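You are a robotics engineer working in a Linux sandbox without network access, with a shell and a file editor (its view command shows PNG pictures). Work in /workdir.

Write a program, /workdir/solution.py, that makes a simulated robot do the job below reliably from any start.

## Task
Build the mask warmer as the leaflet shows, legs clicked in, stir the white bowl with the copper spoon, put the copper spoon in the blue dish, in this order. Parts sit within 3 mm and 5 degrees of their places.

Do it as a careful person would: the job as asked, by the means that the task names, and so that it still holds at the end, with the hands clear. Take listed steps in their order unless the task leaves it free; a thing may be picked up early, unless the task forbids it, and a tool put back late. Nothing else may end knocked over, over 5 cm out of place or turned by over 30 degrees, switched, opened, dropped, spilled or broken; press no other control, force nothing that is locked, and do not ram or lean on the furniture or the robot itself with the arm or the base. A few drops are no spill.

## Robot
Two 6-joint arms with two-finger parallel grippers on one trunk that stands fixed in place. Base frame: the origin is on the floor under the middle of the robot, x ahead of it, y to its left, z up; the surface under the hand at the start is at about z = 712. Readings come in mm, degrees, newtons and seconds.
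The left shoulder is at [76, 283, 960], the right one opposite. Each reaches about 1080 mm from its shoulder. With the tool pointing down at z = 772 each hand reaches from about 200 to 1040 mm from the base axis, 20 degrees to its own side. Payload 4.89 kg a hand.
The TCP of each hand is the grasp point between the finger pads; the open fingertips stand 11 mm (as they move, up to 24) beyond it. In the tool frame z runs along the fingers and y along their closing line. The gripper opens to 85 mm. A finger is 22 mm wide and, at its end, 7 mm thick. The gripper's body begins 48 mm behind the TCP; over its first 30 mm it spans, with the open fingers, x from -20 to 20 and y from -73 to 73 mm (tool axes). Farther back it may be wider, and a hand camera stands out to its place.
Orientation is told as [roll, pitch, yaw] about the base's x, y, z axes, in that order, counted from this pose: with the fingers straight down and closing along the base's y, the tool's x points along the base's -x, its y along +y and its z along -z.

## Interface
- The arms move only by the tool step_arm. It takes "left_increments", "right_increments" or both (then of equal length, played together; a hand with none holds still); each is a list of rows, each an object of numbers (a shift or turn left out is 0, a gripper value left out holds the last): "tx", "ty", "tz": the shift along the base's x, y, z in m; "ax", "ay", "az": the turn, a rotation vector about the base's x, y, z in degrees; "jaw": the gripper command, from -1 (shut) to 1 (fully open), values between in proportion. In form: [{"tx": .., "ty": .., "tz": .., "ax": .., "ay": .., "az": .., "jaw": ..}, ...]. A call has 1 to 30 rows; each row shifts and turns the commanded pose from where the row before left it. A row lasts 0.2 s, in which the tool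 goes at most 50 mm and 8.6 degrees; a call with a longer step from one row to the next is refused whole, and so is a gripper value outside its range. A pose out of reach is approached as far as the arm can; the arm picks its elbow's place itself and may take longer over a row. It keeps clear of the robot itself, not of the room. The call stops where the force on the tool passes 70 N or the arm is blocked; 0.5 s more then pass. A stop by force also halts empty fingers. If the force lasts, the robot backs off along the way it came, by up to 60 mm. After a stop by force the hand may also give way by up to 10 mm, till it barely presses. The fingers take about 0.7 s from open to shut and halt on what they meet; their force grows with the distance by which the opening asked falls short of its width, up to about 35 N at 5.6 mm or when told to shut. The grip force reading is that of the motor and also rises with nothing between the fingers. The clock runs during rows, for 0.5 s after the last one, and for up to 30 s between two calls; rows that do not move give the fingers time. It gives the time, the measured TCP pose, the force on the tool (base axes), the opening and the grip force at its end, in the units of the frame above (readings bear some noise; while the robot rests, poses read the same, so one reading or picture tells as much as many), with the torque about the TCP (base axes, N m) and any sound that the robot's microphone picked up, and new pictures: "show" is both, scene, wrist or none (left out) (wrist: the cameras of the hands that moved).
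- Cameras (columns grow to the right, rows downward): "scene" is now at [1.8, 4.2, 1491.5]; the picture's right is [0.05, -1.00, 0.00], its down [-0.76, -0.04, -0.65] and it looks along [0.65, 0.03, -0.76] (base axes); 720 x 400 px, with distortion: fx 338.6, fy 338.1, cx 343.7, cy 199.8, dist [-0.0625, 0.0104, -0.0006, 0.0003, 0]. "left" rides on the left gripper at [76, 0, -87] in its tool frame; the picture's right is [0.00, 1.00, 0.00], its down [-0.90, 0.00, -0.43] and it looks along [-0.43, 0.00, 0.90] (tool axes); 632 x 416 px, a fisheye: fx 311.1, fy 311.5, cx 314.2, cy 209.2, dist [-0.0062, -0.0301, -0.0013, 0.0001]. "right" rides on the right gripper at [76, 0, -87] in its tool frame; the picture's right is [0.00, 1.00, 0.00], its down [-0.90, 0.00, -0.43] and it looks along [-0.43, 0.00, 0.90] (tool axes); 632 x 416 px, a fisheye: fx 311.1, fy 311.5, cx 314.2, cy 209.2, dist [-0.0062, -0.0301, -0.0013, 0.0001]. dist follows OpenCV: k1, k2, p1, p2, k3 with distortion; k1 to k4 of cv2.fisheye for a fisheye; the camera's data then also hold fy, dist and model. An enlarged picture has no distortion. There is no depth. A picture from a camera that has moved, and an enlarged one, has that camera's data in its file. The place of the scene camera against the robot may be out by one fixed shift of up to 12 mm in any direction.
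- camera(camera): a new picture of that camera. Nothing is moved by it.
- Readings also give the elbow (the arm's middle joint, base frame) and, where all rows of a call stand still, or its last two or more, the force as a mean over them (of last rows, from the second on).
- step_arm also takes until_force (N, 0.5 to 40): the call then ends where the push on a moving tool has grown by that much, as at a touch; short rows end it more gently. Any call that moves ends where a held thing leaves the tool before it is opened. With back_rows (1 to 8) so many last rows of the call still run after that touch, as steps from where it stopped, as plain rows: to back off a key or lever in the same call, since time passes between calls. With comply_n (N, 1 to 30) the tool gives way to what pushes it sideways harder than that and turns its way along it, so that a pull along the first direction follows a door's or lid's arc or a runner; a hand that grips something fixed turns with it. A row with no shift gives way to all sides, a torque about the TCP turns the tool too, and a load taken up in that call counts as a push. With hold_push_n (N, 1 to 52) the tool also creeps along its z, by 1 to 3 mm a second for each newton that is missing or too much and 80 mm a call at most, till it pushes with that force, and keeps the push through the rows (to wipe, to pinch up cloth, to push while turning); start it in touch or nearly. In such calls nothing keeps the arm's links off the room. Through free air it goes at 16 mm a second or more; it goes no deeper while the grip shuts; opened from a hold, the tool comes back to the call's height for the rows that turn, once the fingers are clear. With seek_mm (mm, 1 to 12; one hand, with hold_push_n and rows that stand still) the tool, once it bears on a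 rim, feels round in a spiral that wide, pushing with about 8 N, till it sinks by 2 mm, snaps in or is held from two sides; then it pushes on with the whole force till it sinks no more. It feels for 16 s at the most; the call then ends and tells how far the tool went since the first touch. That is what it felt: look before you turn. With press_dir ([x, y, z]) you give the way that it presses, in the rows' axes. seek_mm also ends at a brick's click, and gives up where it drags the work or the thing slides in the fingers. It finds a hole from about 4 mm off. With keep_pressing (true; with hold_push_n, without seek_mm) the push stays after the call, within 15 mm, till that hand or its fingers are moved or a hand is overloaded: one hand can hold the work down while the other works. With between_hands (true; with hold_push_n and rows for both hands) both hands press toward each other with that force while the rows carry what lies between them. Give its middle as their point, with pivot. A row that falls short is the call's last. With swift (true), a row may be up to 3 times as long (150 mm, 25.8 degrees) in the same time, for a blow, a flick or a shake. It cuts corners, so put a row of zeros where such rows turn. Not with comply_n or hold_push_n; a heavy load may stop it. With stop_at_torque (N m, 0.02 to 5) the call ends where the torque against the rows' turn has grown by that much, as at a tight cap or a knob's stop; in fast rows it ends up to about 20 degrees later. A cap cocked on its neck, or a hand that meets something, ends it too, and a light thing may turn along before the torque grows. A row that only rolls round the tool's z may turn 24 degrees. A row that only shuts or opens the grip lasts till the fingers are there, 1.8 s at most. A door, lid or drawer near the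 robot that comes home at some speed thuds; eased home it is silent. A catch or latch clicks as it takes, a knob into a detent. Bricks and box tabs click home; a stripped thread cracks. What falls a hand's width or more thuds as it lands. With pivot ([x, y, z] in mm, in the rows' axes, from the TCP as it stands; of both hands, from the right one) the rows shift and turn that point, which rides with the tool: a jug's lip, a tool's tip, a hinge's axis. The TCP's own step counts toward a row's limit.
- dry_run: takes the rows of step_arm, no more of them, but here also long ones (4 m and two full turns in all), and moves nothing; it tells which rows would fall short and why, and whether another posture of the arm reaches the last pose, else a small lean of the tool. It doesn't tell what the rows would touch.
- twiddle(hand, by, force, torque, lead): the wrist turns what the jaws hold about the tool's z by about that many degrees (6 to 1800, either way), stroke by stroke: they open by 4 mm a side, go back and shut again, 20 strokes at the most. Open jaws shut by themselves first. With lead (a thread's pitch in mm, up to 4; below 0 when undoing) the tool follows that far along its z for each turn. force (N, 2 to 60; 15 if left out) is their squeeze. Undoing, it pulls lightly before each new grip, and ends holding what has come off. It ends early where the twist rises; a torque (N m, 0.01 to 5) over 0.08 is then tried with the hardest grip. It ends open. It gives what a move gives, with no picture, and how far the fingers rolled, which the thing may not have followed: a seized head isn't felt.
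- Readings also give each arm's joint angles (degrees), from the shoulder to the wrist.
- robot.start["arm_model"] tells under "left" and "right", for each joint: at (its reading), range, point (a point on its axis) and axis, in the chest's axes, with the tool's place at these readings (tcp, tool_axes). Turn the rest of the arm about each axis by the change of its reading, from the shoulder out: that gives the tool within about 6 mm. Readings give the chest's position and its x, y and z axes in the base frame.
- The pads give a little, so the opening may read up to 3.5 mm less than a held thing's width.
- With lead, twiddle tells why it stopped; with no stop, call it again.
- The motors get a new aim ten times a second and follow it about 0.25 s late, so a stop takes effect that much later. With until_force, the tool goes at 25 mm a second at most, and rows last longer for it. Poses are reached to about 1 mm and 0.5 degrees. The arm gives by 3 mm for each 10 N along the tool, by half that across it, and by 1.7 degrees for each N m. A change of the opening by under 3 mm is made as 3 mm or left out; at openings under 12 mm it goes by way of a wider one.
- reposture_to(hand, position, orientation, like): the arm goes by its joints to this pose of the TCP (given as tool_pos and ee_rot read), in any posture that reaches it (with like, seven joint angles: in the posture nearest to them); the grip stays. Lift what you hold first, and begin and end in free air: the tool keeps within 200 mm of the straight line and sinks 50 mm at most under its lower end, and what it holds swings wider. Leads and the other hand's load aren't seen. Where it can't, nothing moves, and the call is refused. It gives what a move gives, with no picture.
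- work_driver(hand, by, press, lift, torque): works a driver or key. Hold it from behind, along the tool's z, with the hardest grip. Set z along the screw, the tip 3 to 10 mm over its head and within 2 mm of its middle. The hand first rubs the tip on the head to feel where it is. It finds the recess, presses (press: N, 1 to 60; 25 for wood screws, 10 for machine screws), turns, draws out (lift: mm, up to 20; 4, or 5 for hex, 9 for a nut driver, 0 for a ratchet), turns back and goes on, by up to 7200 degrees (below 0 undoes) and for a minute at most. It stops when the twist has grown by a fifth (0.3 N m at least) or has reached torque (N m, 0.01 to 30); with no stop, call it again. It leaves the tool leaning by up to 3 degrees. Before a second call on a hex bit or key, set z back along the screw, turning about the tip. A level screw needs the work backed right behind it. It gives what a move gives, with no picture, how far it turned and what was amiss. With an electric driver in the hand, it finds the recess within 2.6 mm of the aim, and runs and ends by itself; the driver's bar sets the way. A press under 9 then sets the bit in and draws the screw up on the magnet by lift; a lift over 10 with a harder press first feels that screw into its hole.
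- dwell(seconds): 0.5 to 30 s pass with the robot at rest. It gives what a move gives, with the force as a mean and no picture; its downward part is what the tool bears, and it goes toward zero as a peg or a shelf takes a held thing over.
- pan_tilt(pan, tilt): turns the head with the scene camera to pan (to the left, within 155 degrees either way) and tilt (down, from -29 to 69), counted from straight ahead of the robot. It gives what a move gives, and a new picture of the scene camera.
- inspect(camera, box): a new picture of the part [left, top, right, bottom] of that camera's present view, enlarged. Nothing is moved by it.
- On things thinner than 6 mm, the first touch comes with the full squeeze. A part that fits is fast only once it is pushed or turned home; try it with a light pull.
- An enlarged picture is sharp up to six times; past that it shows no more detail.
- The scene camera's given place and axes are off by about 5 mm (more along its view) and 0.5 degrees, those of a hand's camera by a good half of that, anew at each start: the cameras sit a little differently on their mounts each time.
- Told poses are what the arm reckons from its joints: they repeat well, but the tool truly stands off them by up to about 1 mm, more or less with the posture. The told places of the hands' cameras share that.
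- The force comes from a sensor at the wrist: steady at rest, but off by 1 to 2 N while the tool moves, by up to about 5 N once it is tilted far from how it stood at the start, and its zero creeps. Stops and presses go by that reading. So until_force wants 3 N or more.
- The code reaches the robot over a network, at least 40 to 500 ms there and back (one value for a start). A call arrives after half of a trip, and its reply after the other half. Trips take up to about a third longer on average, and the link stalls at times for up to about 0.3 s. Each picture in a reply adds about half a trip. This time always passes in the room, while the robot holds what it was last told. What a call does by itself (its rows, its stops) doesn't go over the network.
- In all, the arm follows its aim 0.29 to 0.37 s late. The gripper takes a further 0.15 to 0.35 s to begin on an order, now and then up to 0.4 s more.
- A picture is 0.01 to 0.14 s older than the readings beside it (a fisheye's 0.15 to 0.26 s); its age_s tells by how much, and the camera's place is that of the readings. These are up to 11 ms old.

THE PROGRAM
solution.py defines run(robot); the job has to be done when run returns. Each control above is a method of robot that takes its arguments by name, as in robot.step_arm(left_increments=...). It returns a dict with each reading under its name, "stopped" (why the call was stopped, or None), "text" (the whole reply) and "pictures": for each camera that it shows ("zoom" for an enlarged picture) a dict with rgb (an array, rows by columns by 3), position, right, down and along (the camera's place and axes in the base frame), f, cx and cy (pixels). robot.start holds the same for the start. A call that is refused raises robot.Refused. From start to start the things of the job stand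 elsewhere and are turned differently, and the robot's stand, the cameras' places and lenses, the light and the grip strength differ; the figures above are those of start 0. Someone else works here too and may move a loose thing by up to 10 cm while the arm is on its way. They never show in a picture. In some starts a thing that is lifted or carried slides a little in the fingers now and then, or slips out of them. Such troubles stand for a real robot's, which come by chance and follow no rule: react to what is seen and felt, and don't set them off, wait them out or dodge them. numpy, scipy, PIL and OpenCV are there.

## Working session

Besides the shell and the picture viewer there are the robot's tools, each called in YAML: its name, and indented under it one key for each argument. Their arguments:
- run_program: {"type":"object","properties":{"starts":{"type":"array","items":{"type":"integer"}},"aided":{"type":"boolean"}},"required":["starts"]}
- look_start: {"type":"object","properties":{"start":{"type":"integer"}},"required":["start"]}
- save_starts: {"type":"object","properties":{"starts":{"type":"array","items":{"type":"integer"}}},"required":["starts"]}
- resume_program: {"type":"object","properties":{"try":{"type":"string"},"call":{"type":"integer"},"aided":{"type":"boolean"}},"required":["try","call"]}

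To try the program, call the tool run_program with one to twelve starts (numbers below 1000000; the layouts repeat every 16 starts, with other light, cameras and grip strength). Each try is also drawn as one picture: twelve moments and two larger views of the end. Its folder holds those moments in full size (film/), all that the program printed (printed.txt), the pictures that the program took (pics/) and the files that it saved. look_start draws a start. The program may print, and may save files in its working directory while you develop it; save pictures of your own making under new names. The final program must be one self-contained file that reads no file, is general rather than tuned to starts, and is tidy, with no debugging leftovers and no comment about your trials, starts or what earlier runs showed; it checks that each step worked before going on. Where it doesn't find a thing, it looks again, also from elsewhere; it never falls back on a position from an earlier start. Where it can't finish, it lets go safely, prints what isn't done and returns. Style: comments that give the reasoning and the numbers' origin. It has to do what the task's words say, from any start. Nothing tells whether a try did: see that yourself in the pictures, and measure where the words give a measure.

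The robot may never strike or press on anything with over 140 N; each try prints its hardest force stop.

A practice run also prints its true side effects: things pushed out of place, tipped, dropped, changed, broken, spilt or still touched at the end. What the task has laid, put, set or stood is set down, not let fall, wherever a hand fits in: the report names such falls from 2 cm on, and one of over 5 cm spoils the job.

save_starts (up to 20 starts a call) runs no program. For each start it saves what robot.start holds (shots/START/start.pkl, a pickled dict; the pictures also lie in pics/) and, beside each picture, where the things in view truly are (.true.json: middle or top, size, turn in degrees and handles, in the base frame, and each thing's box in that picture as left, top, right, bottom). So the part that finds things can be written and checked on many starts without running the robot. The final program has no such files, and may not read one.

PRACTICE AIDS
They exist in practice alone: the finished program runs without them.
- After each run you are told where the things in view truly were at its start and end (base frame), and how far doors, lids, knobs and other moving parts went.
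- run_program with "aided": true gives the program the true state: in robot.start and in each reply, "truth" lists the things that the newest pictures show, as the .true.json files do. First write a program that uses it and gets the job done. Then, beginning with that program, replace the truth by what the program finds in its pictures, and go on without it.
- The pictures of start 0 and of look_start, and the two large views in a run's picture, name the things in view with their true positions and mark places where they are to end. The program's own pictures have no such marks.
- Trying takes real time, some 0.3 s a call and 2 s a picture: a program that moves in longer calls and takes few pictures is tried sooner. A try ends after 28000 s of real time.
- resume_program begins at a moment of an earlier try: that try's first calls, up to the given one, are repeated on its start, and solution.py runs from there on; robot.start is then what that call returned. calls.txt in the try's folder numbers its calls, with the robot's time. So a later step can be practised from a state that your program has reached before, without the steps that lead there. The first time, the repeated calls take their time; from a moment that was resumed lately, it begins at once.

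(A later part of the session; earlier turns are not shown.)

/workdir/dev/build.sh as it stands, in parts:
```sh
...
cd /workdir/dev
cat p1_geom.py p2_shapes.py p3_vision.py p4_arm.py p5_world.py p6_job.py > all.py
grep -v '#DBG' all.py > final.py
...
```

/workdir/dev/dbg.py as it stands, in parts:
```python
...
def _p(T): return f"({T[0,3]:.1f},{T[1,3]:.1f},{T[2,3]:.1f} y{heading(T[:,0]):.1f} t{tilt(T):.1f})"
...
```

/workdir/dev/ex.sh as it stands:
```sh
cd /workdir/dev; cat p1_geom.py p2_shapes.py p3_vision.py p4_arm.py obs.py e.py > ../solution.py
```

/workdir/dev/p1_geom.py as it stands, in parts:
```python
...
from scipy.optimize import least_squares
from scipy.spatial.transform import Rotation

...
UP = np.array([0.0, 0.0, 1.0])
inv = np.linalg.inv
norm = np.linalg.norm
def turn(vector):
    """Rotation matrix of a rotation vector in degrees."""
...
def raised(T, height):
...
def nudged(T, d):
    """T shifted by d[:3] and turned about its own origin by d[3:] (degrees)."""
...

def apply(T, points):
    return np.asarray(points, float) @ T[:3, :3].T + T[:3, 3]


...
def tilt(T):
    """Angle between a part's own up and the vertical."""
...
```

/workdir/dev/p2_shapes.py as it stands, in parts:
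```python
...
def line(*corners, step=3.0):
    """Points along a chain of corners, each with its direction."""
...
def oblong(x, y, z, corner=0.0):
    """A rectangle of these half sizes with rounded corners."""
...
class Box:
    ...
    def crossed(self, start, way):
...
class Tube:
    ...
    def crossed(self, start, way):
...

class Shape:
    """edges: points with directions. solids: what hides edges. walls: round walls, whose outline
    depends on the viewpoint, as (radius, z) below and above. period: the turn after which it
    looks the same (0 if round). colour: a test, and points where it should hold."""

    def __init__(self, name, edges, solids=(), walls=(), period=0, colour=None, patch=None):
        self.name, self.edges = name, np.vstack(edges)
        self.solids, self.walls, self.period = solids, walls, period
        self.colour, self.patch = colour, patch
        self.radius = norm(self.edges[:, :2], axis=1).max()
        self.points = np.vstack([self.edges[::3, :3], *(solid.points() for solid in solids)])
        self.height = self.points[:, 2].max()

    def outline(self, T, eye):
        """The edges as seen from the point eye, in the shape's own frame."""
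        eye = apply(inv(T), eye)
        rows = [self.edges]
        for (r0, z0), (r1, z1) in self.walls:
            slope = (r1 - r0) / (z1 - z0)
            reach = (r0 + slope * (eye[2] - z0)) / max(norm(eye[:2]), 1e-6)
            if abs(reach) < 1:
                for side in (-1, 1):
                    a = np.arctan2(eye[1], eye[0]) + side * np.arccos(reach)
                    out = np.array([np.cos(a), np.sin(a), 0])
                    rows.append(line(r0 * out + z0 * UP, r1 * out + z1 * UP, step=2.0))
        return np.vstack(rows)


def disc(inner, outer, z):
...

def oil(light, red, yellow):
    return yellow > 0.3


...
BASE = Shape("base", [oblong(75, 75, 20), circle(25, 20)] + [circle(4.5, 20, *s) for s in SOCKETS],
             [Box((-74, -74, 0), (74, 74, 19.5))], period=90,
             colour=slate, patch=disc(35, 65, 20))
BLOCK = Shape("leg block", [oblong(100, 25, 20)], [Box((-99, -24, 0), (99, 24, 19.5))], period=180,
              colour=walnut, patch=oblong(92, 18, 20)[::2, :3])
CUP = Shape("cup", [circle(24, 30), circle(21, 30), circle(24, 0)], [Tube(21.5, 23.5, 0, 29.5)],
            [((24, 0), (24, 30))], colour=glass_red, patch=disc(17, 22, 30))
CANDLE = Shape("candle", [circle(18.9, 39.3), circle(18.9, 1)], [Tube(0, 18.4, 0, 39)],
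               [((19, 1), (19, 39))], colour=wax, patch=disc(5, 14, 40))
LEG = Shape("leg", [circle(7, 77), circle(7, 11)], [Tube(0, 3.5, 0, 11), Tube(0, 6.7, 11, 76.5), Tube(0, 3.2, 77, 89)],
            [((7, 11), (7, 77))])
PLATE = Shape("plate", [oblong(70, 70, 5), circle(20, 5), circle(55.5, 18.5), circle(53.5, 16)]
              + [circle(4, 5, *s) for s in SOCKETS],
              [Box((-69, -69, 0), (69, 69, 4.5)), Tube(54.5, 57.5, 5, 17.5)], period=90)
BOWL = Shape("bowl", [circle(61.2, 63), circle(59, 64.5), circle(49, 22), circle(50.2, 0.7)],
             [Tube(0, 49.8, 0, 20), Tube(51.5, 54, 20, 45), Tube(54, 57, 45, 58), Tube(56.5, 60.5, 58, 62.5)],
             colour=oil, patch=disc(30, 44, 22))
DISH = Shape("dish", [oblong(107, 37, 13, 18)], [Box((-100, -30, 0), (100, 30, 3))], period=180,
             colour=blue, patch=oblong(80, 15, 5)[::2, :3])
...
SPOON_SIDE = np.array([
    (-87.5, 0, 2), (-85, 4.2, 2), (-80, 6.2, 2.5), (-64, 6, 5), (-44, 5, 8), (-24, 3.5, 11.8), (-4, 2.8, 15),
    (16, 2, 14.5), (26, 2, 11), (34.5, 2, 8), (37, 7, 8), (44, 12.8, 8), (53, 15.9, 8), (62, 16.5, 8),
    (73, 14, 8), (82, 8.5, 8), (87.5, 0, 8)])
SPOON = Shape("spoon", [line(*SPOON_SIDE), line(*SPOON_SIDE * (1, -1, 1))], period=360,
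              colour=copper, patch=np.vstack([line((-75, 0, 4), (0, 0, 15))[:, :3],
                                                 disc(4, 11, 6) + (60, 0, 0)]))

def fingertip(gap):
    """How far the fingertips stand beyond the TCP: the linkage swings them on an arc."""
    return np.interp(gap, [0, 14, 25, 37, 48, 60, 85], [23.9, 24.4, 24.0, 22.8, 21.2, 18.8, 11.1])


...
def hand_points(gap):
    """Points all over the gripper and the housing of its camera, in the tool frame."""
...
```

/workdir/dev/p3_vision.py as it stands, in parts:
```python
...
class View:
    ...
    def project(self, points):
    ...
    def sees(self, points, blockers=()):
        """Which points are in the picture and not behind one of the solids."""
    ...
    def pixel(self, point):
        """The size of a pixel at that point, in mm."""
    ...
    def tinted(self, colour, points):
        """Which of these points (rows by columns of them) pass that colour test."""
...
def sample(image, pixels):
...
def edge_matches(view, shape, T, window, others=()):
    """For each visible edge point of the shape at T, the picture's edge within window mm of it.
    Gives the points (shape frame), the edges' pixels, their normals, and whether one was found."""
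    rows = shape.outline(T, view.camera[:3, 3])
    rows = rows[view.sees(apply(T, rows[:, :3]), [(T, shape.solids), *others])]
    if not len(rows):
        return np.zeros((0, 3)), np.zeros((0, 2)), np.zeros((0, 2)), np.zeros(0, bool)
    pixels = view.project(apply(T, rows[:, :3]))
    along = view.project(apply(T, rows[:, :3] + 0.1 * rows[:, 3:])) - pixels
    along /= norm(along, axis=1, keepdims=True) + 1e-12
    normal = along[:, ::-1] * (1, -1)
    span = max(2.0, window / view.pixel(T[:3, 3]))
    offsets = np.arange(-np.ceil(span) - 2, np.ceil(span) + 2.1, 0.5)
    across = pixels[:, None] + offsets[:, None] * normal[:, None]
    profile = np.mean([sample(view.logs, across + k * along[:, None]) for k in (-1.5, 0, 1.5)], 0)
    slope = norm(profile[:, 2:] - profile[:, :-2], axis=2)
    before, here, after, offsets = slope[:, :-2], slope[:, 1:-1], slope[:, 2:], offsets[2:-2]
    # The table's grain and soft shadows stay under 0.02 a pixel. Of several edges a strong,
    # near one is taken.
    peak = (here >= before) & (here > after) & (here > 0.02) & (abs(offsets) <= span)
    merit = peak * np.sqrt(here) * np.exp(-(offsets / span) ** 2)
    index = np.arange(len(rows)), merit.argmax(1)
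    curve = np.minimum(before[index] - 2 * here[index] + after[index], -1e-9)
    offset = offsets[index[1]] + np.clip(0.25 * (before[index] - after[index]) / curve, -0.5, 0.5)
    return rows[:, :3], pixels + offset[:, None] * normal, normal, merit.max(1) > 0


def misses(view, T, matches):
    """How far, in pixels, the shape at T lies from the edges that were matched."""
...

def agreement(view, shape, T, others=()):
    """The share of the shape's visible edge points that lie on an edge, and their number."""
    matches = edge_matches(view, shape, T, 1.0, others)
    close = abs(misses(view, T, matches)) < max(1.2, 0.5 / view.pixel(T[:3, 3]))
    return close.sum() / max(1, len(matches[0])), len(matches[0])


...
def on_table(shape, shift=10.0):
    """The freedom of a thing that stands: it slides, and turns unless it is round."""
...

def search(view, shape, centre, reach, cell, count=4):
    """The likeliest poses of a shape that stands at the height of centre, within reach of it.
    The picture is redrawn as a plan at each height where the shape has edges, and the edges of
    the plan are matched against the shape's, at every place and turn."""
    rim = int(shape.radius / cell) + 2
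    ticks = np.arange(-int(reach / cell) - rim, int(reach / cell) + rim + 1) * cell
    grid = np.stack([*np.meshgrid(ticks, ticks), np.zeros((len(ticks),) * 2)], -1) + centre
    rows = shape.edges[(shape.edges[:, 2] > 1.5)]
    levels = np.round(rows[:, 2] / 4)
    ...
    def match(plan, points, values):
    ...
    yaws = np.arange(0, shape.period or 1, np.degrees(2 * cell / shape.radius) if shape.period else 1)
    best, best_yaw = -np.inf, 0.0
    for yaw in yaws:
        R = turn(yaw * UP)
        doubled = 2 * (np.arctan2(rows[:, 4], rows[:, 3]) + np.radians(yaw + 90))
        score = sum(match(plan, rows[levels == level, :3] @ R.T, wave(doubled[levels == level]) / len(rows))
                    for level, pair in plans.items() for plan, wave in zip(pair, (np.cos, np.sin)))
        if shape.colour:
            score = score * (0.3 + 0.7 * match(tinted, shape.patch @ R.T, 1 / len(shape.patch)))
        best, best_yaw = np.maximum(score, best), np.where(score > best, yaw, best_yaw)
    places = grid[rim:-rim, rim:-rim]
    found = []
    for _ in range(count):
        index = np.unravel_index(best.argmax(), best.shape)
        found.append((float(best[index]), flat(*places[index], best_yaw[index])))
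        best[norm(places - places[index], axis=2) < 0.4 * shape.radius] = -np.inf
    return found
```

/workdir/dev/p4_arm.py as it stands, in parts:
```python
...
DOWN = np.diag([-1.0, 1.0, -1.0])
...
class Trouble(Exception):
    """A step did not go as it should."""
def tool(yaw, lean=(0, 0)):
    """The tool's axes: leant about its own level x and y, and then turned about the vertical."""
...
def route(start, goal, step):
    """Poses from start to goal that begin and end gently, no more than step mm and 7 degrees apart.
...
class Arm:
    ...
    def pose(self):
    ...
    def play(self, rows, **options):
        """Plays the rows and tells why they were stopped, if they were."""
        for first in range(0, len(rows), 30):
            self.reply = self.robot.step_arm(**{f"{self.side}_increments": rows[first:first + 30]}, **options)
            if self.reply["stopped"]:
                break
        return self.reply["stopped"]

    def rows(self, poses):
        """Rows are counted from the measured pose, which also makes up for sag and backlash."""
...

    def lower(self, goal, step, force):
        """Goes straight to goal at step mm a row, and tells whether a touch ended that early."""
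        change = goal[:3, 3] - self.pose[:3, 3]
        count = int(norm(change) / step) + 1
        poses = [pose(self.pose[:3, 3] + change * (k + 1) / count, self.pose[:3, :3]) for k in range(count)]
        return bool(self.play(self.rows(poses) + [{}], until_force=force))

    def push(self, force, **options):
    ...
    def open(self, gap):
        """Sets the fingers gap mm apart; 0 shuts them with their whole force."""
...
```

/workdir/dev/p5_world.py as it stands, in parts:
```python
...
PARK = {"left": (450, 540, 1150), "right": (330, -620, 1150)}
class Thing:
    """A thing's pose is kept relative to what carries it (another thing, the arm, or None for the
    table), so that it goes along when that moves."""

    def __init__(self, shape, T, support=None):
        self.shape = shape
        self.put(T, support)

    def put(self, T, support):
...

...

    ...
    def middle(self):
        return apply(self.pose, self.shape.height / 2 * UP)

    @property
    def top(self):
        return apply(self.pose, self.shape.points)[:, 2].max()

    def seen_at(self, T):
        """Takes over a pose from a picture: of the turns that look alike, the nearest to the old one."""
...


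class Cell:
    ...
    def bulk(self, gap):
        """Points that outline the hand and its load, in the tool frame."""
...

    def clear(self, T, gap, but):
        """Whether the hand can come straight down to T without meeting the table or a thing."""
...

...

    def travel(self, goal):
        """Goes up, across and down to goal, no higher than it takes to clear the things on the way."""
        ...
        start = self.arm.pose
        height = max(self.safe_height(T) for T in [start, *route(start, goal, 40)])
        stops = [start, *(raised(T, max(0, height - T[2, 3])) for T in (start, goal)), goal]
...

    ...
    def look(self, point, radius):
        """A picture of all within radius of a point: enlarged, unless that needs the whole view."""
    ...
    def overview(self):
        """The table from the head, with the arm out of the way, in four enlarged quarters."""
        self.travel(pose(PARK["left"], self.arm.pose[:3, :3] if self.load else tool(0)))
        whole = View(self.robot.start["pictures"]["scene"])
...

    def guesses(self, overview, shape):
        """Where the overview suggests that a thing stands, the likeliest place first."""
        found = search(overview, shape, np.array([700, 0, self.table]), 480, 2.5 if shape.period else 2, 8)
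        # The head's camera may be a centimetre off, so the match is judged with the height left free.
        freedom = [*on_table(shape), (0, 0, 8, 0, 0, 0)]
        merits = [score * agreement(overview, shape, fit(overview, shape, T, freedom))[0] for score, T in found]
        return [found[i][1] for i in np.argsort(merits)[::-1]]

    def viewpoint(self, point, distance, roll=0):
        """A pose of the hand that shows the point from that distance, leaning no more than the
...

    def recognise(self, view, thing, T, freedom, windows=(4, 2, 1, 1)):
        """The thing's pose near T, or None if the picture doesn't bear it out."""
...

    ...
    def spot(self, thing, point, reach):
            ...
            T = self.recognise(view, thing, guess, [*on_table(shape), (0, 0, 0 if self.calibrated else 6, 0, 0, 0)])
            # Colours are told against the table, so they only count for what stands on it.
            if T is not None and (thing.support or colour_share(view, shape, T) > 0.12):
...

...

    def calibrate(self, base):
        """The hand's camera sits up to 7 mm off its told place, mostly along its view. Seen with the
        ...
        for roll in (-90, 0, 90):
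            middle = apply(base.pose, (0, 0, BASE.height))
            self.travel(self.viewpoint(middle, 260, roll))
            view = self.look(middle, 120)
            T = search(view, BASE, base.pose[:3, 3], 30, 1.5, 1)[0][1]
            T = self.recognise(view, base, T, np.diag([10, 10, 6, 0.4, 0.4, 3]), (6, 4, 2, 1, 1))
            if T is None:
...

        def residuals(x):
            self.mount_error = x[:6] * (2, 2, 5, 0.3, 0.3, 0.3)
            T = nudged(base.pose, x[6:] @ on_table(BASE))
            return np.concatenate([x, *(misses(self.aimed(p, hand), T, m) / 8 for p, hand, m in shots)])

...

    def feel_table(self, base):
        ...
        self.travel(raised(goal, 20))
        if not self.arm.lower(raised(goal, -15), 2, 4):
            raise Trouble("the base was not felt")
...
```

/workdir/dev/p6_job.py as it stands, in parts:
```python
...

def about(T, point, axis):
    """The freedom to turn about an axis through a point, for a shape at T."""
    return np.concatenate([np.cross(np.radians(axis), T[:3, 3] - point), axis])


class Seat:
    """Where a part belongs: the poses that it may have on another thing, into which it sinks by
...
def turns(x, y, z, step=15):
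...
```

View /tmp/a.png

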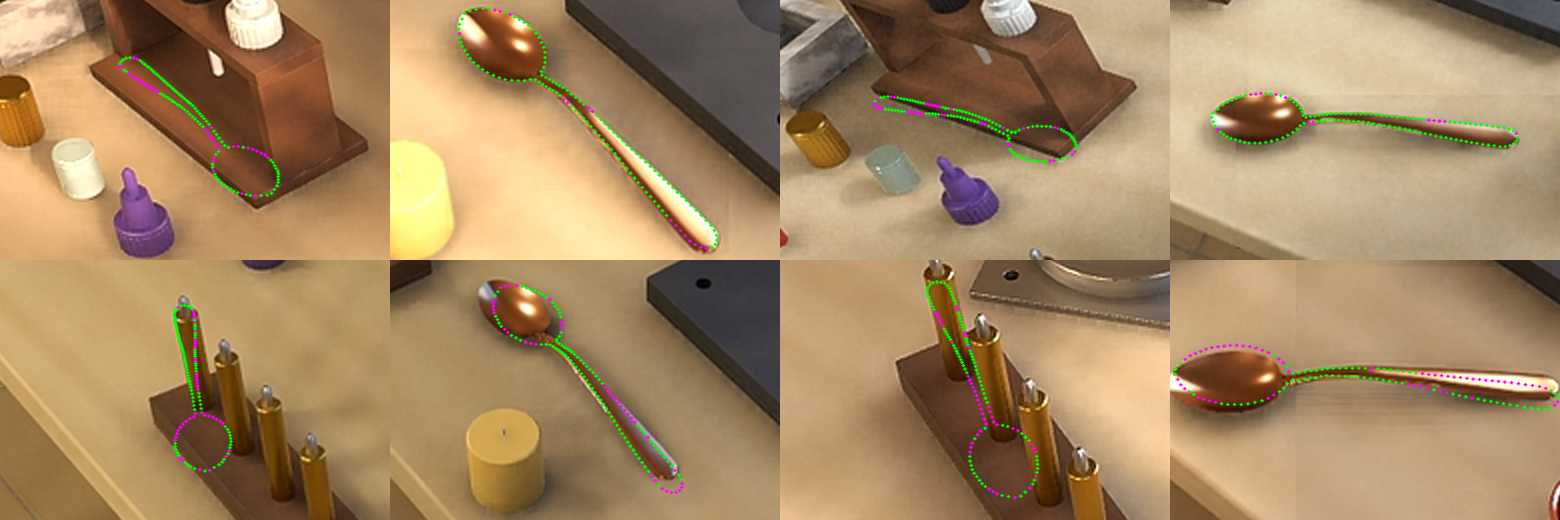

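```bash
cd /workdir/dev; python - <<'EOF'
def sub(s,a,b,n=1):
    assert s.count(a)>=1,a
    return s.replace(a,b) if n==0 else s.replace(a,b,n)
def between(s,a,b,new):
    i=s.index(a); j=s.index(b,i) if b else len(s); return s[:i]+new+s[j:]
# ---- geometry
s=open('p1_geom.py').read()
s=sub(s,"from scipy.spatial.transform","from scipy.spatial import Delaunay, KDTree\nfrom scipy.spatial.transform")
s=sub(s,'''def apply(T, points):''','''def about(T, point, axis):
    """The nudge that turns T about an axis through a point."""
    return np.concatenate([np.cross(np.radians(axis), T[:3, 3] - point), axis])


def apply(T, points):''')
open('p1_geom.py','w').write(s)
# ---- shapes
s=open('p2_shapes.py').read()
s=between(s,"class Shape:","    def outline(",'''class Shape:
    """edges: points with directions. solids: what hides edges. walls: round walls, whose outline
    depends on the viewpoint, as (radius, z) below and above. period: the turn after which it
    looks the same (0 if round). colour: a test that should hold at the points of patch, and not
    at those of halo. least: the share of its edges that shows under any light."""

    def __init__(self, name, edges, solids=(), walls=(), period=0, colour=None, patch=None, halo=(), least=0.6):
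        self.name, self.edges = name, np.vstack(edges)
        self.solids, self.walls, self.period, self.least = solids, walls, period, least
        self.colour, self.patch, self.halo = colour, patch, np.reshape(halo, (-1, 3))
        self.radius = norm(self.edges[:, :2], axis=1).max()
        self.points = np.vstack([self.edges[::3, :3], *(solid.points() for solid in solids)])
        self.height = self.points[:, 2].max()
        self.size = norm(self.points - self.height / 2 * UP, axis=1).max()

    def middle(self, T):
        return apply(T, self.height / 2 * UP)

''')
s=sub(s,'''# Colours are told''','''def stripes(a, b, *sides):
    """Points from a to b, set off along y by each of the sides."""
    return np.vstack([line(a, b)[:, :3] + (0, side, 0) for side in sides])


# Colours are told''')
s=sub(s,"def oil(","def golden(");s=sub(s,"colour=oil, patch=disc(30, 44, 22))","colour=golden, patch=disc(30, 44, 22), least=0.5)")
s=sub(s,"patch=oblong(92, 18, 20)[::2, :3])","patch=oblong(92, 18, 20)[::2, :3], least=0.5)")
s=sub(s,'''            [((7, 11), (7, 77))])''','''            [((7, 11), (7, 77))], colour=golden,
            patch=stripes((0, 0, 15), (0, 0, 73), -3, 3), halo=stripes((0, 0, 15), (0, 0, 73), -14, 14))''')
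s=sub(s,"oblong(107, 37, 13, 18)","oblong(106, 36, 12, 20)")
s=between(s,'SPOON = Shape("spoon"',"def fingertip",'''SPOON = Shape("spoon", [line(*SPOON_SIDE), line(*SPOON_SIDE * (1, -1, 1))], period=360, colour=copper,
              patch=np.vstack([stripes((-75, 0, 4), (0, 0, 15), 0), disc(4, 11, 6) + (60, 0, 0)]),
              halo=np.vstack([stripes((-75, 0, 4), (20, 0, 10), -15, 15), stripes((45, 0, 8), (75, 0, 8), -26, 26)]))

# A leg that has fallen lies on its side, and the spoon may lie face down, on its neck and its tip.
ON_ITS_SIDE = pose((-44, 0, 7), turn((0, 90, 0)))
FACE_DOWN = pose((0, 0, 17.5), turn((0, 6.5, 0)) @ turn((180, 0, 0)))
LYING_LEG = Shape("lying leg", [oblong(33, 7, 7)], period=180, colour=golden,
                  patch=apply(ON_ITS_SIDE, LEG.patch), halo=stripes((-27, 0, 7), (27, 0, 7), -14, 14))
# Where a part may come to rest: the outline to search for, the part's poses in that outline's
# frame, and heights over the table. The base and the block are 20 mm high, their holes end at
# 9 mm, and what lies on the legs is at about 95 mm.
LANDINGS = {CUP: [(CUP, [pose()], (0, 15))], CANDLE: [(CANDLE, [pose()], (0, 20))],
            LEG: [(LYING_LEG, [ON_ITS_SIDE], (0, 10, 20)), (LEG, [pose()], (9,))],
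            PLATE: [(PLATE, [pose()], (0, 95))], BOWL: [(BOWL, [pose()], (0, 95))],
            SPOON: [(SPOON, [pose(), FACE_DOWN], (0, 20, 95))]}


''')
open('p2_shapes.py','w').write(s)
# ---- vision
s=open('p3_vision.py').read()
s=sub(s,'''    return rows[:, :3], pixels + offset[:, None] * normal, normal, merit.max(1) > 0
''','''    found = merit.max(1) > 0
    # Where the picture is burnt out, a missing edge tells nothing.
    keep = found | (profile[:, profile.shape[1] // 2].max(1) < np.log(252 + 20))
    return rows[keep, :3], (pixels + offset[:, None] * normal)[keep], normal[keep], found[keep]
''')
s=between(s,"def agreement(","def search(",'''def agreement(views, shape, T, others=()):
    """The share of the shape's visible edge points that lie on an edge, and their number."""
    close = count = 0
    for view in views:
        matches = edge_matches(view, shape, T, 1.0, others)
        close += np.sum(abs(misses(view, T, matches)) < max(1.2, 0.5 / view.pixel(T[:3, 3])))
        count += len(matches[0])
    return close / max(1, count), count


def fit(views, shape, T, freedom, others=(), windows=(4, 2, 1, 1)):
    """Draws the shape from T onto the edges in one or more views. freedom holds the ways in which
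    it may move, one a row, each as long as such a move is likely to be."""
    freedom = np.array(freedom, float)
    x, unit = np.zeros(len(freedom)), np.eye(len(freedom))
    for window in windows:
        matched = [(view, edge_matches(view, shape, nudged(T, x @ freedom), window, others),
                    max(0.6, window / 4 / view.pixel(T[:3, 3]))) for view in views]
        for _ in range(3):
            miss, *moved = [np.concatenate([misses(view, P, matches) / scale for view, matches, scale in matched])
                            for P in (nudged(T, (x + d) @ freedom) for d in (0, *0.01 * unit))]
            slopes = (moved - miss) / 0.01
            # Stray edges count less. Neighbours err alike, so all together count as 20 readings.
            weights = 20 / max(20, len(miss)) / (1 + miss ** 2)
            x -= np.linalg.solve(slopes * weights @ slopes.T + unit, slopes * weights @ miss + x)
    return nudged(T, x @ freedom)


def wide_fit(views, shape, T, freedom, others=(), stride=1.0, enough=1.0):
    """fit draws the shape over no more than some 3 mm, so it is begun anew at strides to either side
    along each freedom, till enough of the edges agree or that makes no clear difference any more."""
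    T = fit(views, shape, T, freedom, others)
    share = agreement(views, shape, T, others)[0]
    while share < enough:
        tries = [fit(views, shape, nudged(T, k * stride * np.array(way)), freedom, others)
                 for way in freedom for k in (-3, -2, -1, 0, 1, 2, 3)]
        shares = [agreement(views, shape, other, others)[0] for other in tries]
        if max(shares) < share + 0.04:
            break
        T, share = tries[np.argmax(shares)], max(shares)
    return T


# Freedoms: a thing that stands slides and turns. A camera that is off along its view also shows
# it too high or too low, and one that has fallen may be tilted as well.
SLIDES = np.diag([6, 6, 0, 0, 0, 5])[[0, 1, 5]]
FLOATS = np.vstack([SLIDES, (0, 0, 7, 0, 0, 0)])


def tumbles(shape, T):
    return [*np.diag([5] * 6)[:3], *(about(T, shape.middle(T), 6 * axis) for axis in np.eye(3))]


def colour_share(view, shape, T, others=()):
    if shape.colour is None:
        return 1.0
    shares = []
    for points in (apply(T, shape.patch), apply(T, shape.halo)):
        points = points[view.sees(points, others)]
        shares.append(view.tinted(shape.colour, points[None]).mean() if len(points) else 0.0)
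    return shares[0] - shares[1]


def foot_first(views, T):
    """A lying leg's pose the right way round: its foot is brass, and the pin on its top is steel."""
    foot, pin = (np.mean([sample(view.tints, view.project(apply(T, [[(0, 0, z) for z in heights]])))[..., 2]
                          for view in views]) for heights in (range(2, 6), range(82, 86)))
    print('   ends', round(foot,2), round(pin,2)) #DBG
    return T if foot > pin else T @ pose((0, 0, 88), turn((180, 0, 0)))


''')
s=sub(s,'''            score = score * (0.3 + 0.7 * match(tinted, shape.patch @ R.T, 1 / len(shape.patch)))
''','''            inner, outer = (match(tinted, p @ R.T, 1 / max(1, len(p))) for p in (shape.patch, shape.halo))
            score = score * (0.3 + 0.7 * np.maximum(inner - outer, 0))
''')
open('p3_vision.py','w').write(s)
# ---- arm
s=open('p4_arm.py').read()
s=sub(s,'''        """Plays the rows and tells why they were stopped, if they were."""''','''        """Plays the rows and tells why they were stopped, if they were."""''')
s=sub(s,'''    def lower(self, goal, step, force):''','''    def creep(self, goal, step, force):''')
s=sub(s,'''        return bool(self.play(self.rows(poses) + [{}], until_force=force))
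''','''        stopped = self.play(self.rows(poses) + [{}], until_force=force)
        if stopped and "left the tool" in stopped:
            raise Trouble(stopped)
        return bool(stopped)
''')
open('p4_arm.py','w').write(s)
# ---- world
s=open('p5_world.py').read()
s=s.replace("arm.lower(","arm.creep(")
s=sub(s,'''    table), so that it goes along when that moves."""

    def __init__(self, shape, T, support=None):
        self.shape = shape
''','''    table), so that it goes along when that moves. One that is doubtful may lie any way."""

    def __init__(self, shape, T, support=None):
        self.shape, self.doubtful = shape, False
''')
s=sub(s,'''        return apply(self.pose, self.shape.height / 2 * UP)

    @property
    def top(self):
        return apply(self.pose, self.shape.points)[:, 2].max()
''','''        return self.shape.middle(self.pose)

    @property
    def points(self):
        return apply(self.pose, self.shape.points)

    @property
    def top(self):
        return self.points[:, 2].max()
''')
s=between(s,"    def clear(self, T, gap, but):","    def travel(",'''    def covered(self, points, height, but):
        """Whether one of the points is inside a thing, or has one within that height over it."""
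        return any(solid.crossed(apply(inv(P), points), np.tile(height * P[2, :3] + 1e-7, (len(points), 1))).any()
                   for P, solids in self.solids(but) for solid in solids)

    def clear(self, T, gap, but):
        """Whether the hand can come straight down to T. Its fingertips may touch what is under them."""
        points = apply(raised(T, 5), hand_points(gap))
        return points[:, 2].min() > self.table and not self.covered(points, 200, but)

    def safe_height(self, T):
        """The height of the TCP at which the hand and its load, near T, pass 18 mm over each thing
        that they come within 25 mm of. The table's other odds and ends are not known; they get 35 mm."""
        points = apply(T, self.bulk(self.arm.gap)[::5])
        floor = np.full(len(points), self.table + 35)
        for thing in self.things:
            if thing is not self.load:
                spread = norm(thing.points[:, :2] - thing.middle[:2], axis=1).max()
                near = norm(points[:, :2] - thing.middle[:2], axis=1) < spread + 25
                floor[near] = np.maximum(floor[near], thing.top)
        return T[2, 3] + (floor + 18 - points[:, 2]).max()

''')
s=sub(s,"for T in [start, *route(start, goal, 40)])","for T in [start, *route(start, goal, 25)])")
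s=sub(s,'''self.travel(pose(PARK["left"], self.arm.pose[:3, :3] if self.load else tool(0)))''','''self.travel(pose(PARK["left"], DOWN))''')
s=between(s,"    def guesses(","    def viewpoint(",'''    def guesses(self, overview, shape):
        """Where the overview suggests that a thing stands, the likeliest place first."""
        found = search(overview, shape, np.array([700, 0, self.table]), 480, 2.5 if shape.period else 2, 6)
        # The head's camera may be a centimetre off, so the match is judged with the height left free.
        merits = [score * agreement([overview], shape, wide_fit([overview], shape, T, FLOATS, (), 0.3, 0.75))[0]
                  for score, T in found]
        return [found[i][1] for i in np.argsort(merits)[::-1]]

''')
s=between(s,"    def recognise(","    def calibrate(",'''    def visit(self, point, radius, distance, roll=0):
        self.travel(self.viewpoint(point, distance, roll))
        return self.look(point, radius)

    def recognise(self, views, thing, T, freedom, stride=0.3, enough=0.8):
        """The thing's pose near T, or None if the pictures don't bear it out."""
        others = self.solids(but=[thing])
        T = wide_fit(views, thing.shape, T, freedom, others, stride, enough)
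        share, count = agreement(views, thing.shape, T, others)
        return T if count >= 25 and share > thing.shape.least else None

    def merit(self, views, thing, T):
        """How well the pictures show a thing at T: 0 where another thing is, and 0 for the wrong
        colour, unless nearly all edges agree. (Colours are told against the table, so they are
        less sure on other ground.) What is mostly hidden counts less."""
        shape, others = thing.shape, self.solids(but=[thing])
        share, count = agreement(views, shape, T, others)
        coloured = share > 0.85 or max(colour_share(view, shape, T, others) for view in views) > 0.12
        return share * count / (count + 25) if coloured and not self.covered([shape.middle(T)], 0, [thing]) else 0

    def confirm(self, thing):
        """Checks from here that a thing is about where it was, and notes its exact place."""
        T = self.recognise([self.look(thing.middle, thing.shape.size + 20)], thing, thing.pose, SLIDES)
        if T is not None:
            thing.seen_at(T)
        return T is not None

    def spot(self, thing):
        """Looks for a thing that stands within 35 mm of where it is expected."""
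        shape, place = thing.shape, thing.pose[:3, 3]
        view = self.visit(thing.middle, shape.radius + 50, 285)
        for _, guess in search(view, shape, place, 35, 1.4, 2):
            T = self.recognise([view], thing, guess, SLIDES if self.calibrated else FLOATS)
            if T is not None and self.merit([view], thing, T):
                thing.seen_at(raised(T, place[2] - T[2, 3]))
                return True
        return False

    def stations(self, thing, outlines):
        """Where to look for a lost thing, how far around, and with what roll of the hand: at its
        last place, then as far as it may have rolled or been moved, then where the head suggests."""
        yield from ((thing.middle[:2], reach, roll) for reach, roll in ((60, 0), (200, 0), (200, 80), (200, -80)))
        if not self.load:
            overview = self.overview()
            yield from ((T[:2, 3], 200, 0) for outline in outlines for T in self.guesses(overview, outline)[:2])

    def seek(self, thing):
        """Finds a thing whichever way it lies. What one picture suggests has to hold in a second
        one from another side, which also tells its height and its tilt."""
        shape, refuted = thing.shape, []
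        landings = LANDINGS.get(shape, [(shape, [pose()], (0,))])

        def freedom(T):
            return tumbles(shape, T) if shape in LANDINGS else SLIDES if self.calibrated else FLOATS

        for point, reach, roll in self.stations(thing, [outline for outline, _, _ in landings]):
            far = self.visit(np.array([*point, self.table]), reach + shape.size, 270 + reach / 2, roll)
            suspects = [fit([far], shape, guess @ rest, freedom(guess @ rest), self.solids(but=[thing]))
                        for outline, rests, levels in landings for level in levels
                        for _, guess in search(far, outline, np.array([*point, self.table + level]), reach, 1.2 + reach / 250)
                        for rest in rests]
            suspects = sorted(((self.merit([far], thing, T), T) for T in suspects
                               if all(norm(shape.middle(T) - place) > 15 for place in refuted)), key=lambda s: -s[0])
            print('   suspects', shape.name, reach, roll, [(round(float(m),2), _p(T)) for m,T in suspects[:3]]) #DBG
            if not suspects or suspects[0][0] < 0.35:
                continue
            place = shape.middle(suspects[0][1])
            close = self.visit(place, shape.size + 25, 240, roll - np.copysign(80, roll))
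            views = [far, close] if self.calibrated else [close]
            alike = [T for _, T in suspects if norm(shape.middle(T) - place) < 50][:4]
            found = [T for T in (self.recognise(views, thing, T, freedom(T)) for T in alike) if T is not None]
            T = max(found, key=lambda T: self.merit(views, thing, T), default=None)
            if T is not None and self.merit(views, thing, T):
                if shape not in LANDINGS:
                    return thing.seen_at(raised(T, self.table - T[2, 3]))
                return thing.put(foot_first(views, T) if shape is LEG and tilt(T) > 50 else T, None)
            refuted.append(place)
        raise Trouble(f"the {shape.name} was not found")

    def locate(self, thing):
        if not self.load:
            self.arm.open(85)
        if thing.support:
            self.locate(thing.support)
            found = self.confirm(thing) or self.spot(thing)
        else:
            found = not thing.doubtful and self.spot(thing)
        if not found:
            self.seek(thing)
        thing.doubtful = False

''')
s=sub(s,'''            middle = apply(base.pose, (0, 0, BASE.height))
            self.travel(self.viewpoint(middle, 260, roll))
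            view = self.look(middle, 120)
''','''            view = self.visit(apply(base.pose, (0, 0, BASE.height)), 120, 260, roll)
''')
s=sub(s,"self.recognise(view, base, T, np.diag([10, 10, 6, 0.4, 0.4, 3]), (6, 4, 2, 1, 1))","self.recognise([view], base, T, np.diag([10, 10, 6, 0.4, 0.4, 3]))")
s=s.replace("on_table(BASE)","SLIDES")
open('p5_world.py','w').write(s)
EOF
```

```text
(no output)
```

```bash
cd /workdir/dev; ls -la; cat build.sh; wc -l p*.py
```

```text
total 47260
drwxr-xr-x 2 agent agent     4096 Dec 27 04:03 .
drwxr-xr-x 7 agent agent     4096 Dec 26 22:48 ..
-rw-r--r-- 1 agent agent    58383 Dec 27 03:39 all.py
-rw-r--r-- 1 agent agent      539 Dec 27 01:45 blob.py
-rwxr-xr-x 1 agent agent      354 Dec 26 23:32 build.sh
-rw-r--r-- 1 agent agent     3857 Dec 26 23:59 dbg.py
-rw-r--r-- 1 agent agent     1274 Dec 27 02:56 e.py
-rw-r--r-- 1 agent agent      885 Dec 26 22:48 e1.py
-rw-r--r-- 1 agent agent     1647 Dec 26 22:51 e2.py
-rw-r--r-- 1 agent agent     2566 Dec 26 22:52 e3.py
-rw-r--r-- 1 agent agent     6712 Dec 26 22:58 e4.py
-rw-r--r-- 1 agent agent     6801 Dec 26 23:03 e5.py
-rw-r--r-- 1 agent agent       97 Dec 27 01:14 ex.sh
-rw-r--r-- 1 agent agent    57985 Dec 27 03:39 final.py
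-rw-r--r-- 1 agent agent      602 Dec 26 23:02 fixes.pkl
-rw-r--r-- 1 agent agent 47960891 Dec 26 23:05 geo.pkl
-rw-r--r-- 1 agent agent     1399 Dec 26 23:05 geo.py
-rw-r--r-- 1 agent agent     1873 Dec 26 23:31 h.py
-rw-r--r-- 1 agent agent     1224 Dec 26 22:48 kin.py
-rw-r--r-- 1 agent agent     4471 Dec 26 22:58 layouts.json
-rwxr-xr-x 1 agent agent      337 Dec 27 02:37 lg.sh
-rw-r--r-- 1 agent agent     4363 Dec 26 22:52 lib0.py
-rw-r--r-- 1 agent agent      590 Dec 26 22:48 mont.py
-rw-r--r-- 1 agent agent     1288 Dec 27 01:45 obs.py
-rw-r--r-- 1 agent agent      493 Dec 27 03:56 ov.py
-rw-r--r-- 1 agent agent     1786 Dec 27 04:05 p1_geom.py
-rw-r--r-- 1 agent agent     8359 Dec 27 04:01 p2.bak
-rw-r--r-- 1 agent agent    10026 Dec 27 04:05 p2_shapes.py
-rw-r--r-- 1 agent agent    11113 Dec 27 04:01 p3.bak
-rw-r--r-- 1 agent agent    12412 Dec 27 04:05 p3_vision.py
-rw-r--r-- 1 agent agent     5315 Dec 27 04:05 p4_arm.py
-rw-r--r-- 1 agent agent    11974 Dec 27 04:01 p5.bak
-rw-r--r-- 1 agent agent    15134 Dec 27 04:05 p5_world.py
-rw-r--r-- 1 agent agent    20164 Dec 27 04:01 p6.bak
-rw-r--r-- 1 agent agent    20164 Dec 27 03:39 p6_job.py
-rw-r--r-- 1 agent agent      449 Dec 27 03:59 recs.py
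-rw-r--r-- 1 agent agent      546 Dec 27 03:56 st.py
-rw-r--r-- 1 agent agent     1388 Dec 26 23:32 t1.py
-rw-r--r-- 1 agent agent     1097 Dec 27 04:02 t10.py
-rw-r--r-- 1 agent agent      697 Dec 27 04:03 t11.py
-rw-r--r-- 1 agent agent     1009 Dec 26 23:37 t2.py
-rw-r--r-- 1 agent agent      929 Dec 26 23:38 t3.py
-rw-r--r-- 1 agent agent     1063 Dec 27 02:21 t4.py
-rw-r--r-- 1 agent agent      506 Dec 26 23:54 t5.py
-rw-r--r-- 1 agent agent     1543 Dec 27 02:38 t6.py
-rw-r--r-- 1 agent agent      767 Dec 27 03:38 t7.py
-rw-r--r-- 1 agent agent      568 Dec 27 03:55 t8.py
-rw-r--r-- 1 agent agent      556 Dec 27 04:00 t9.py
-rw-r--r-- 1 agent agent     1080 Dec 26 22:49 util.py
-rw-r--r-- 1 agent agent     2882 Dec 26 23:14 vt.py
#!/bin/sh
cd /workdir/dev
cat p1_geom.py p2_shapes.py p3_vision.py p4_arm.py p5_world.py p6_job.py > all.py
grep -v '#DBG' all.py > final.py
if [ "$1" = final ]; then cp final.py ../solution.py; else cat all.py dbg.py > ../solution.py; fi
python -c "import time;t=time.time();exec(open('/workdir/solution.py').read());print('ok',round(time.time()-t,1))"
   74 p1_geom.py
  202 p2_shapes.py
  236 p3_vision.py
  124 p4_arm.py
  287 p5_world.py
  408 p6_job.py
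 1331 total
```

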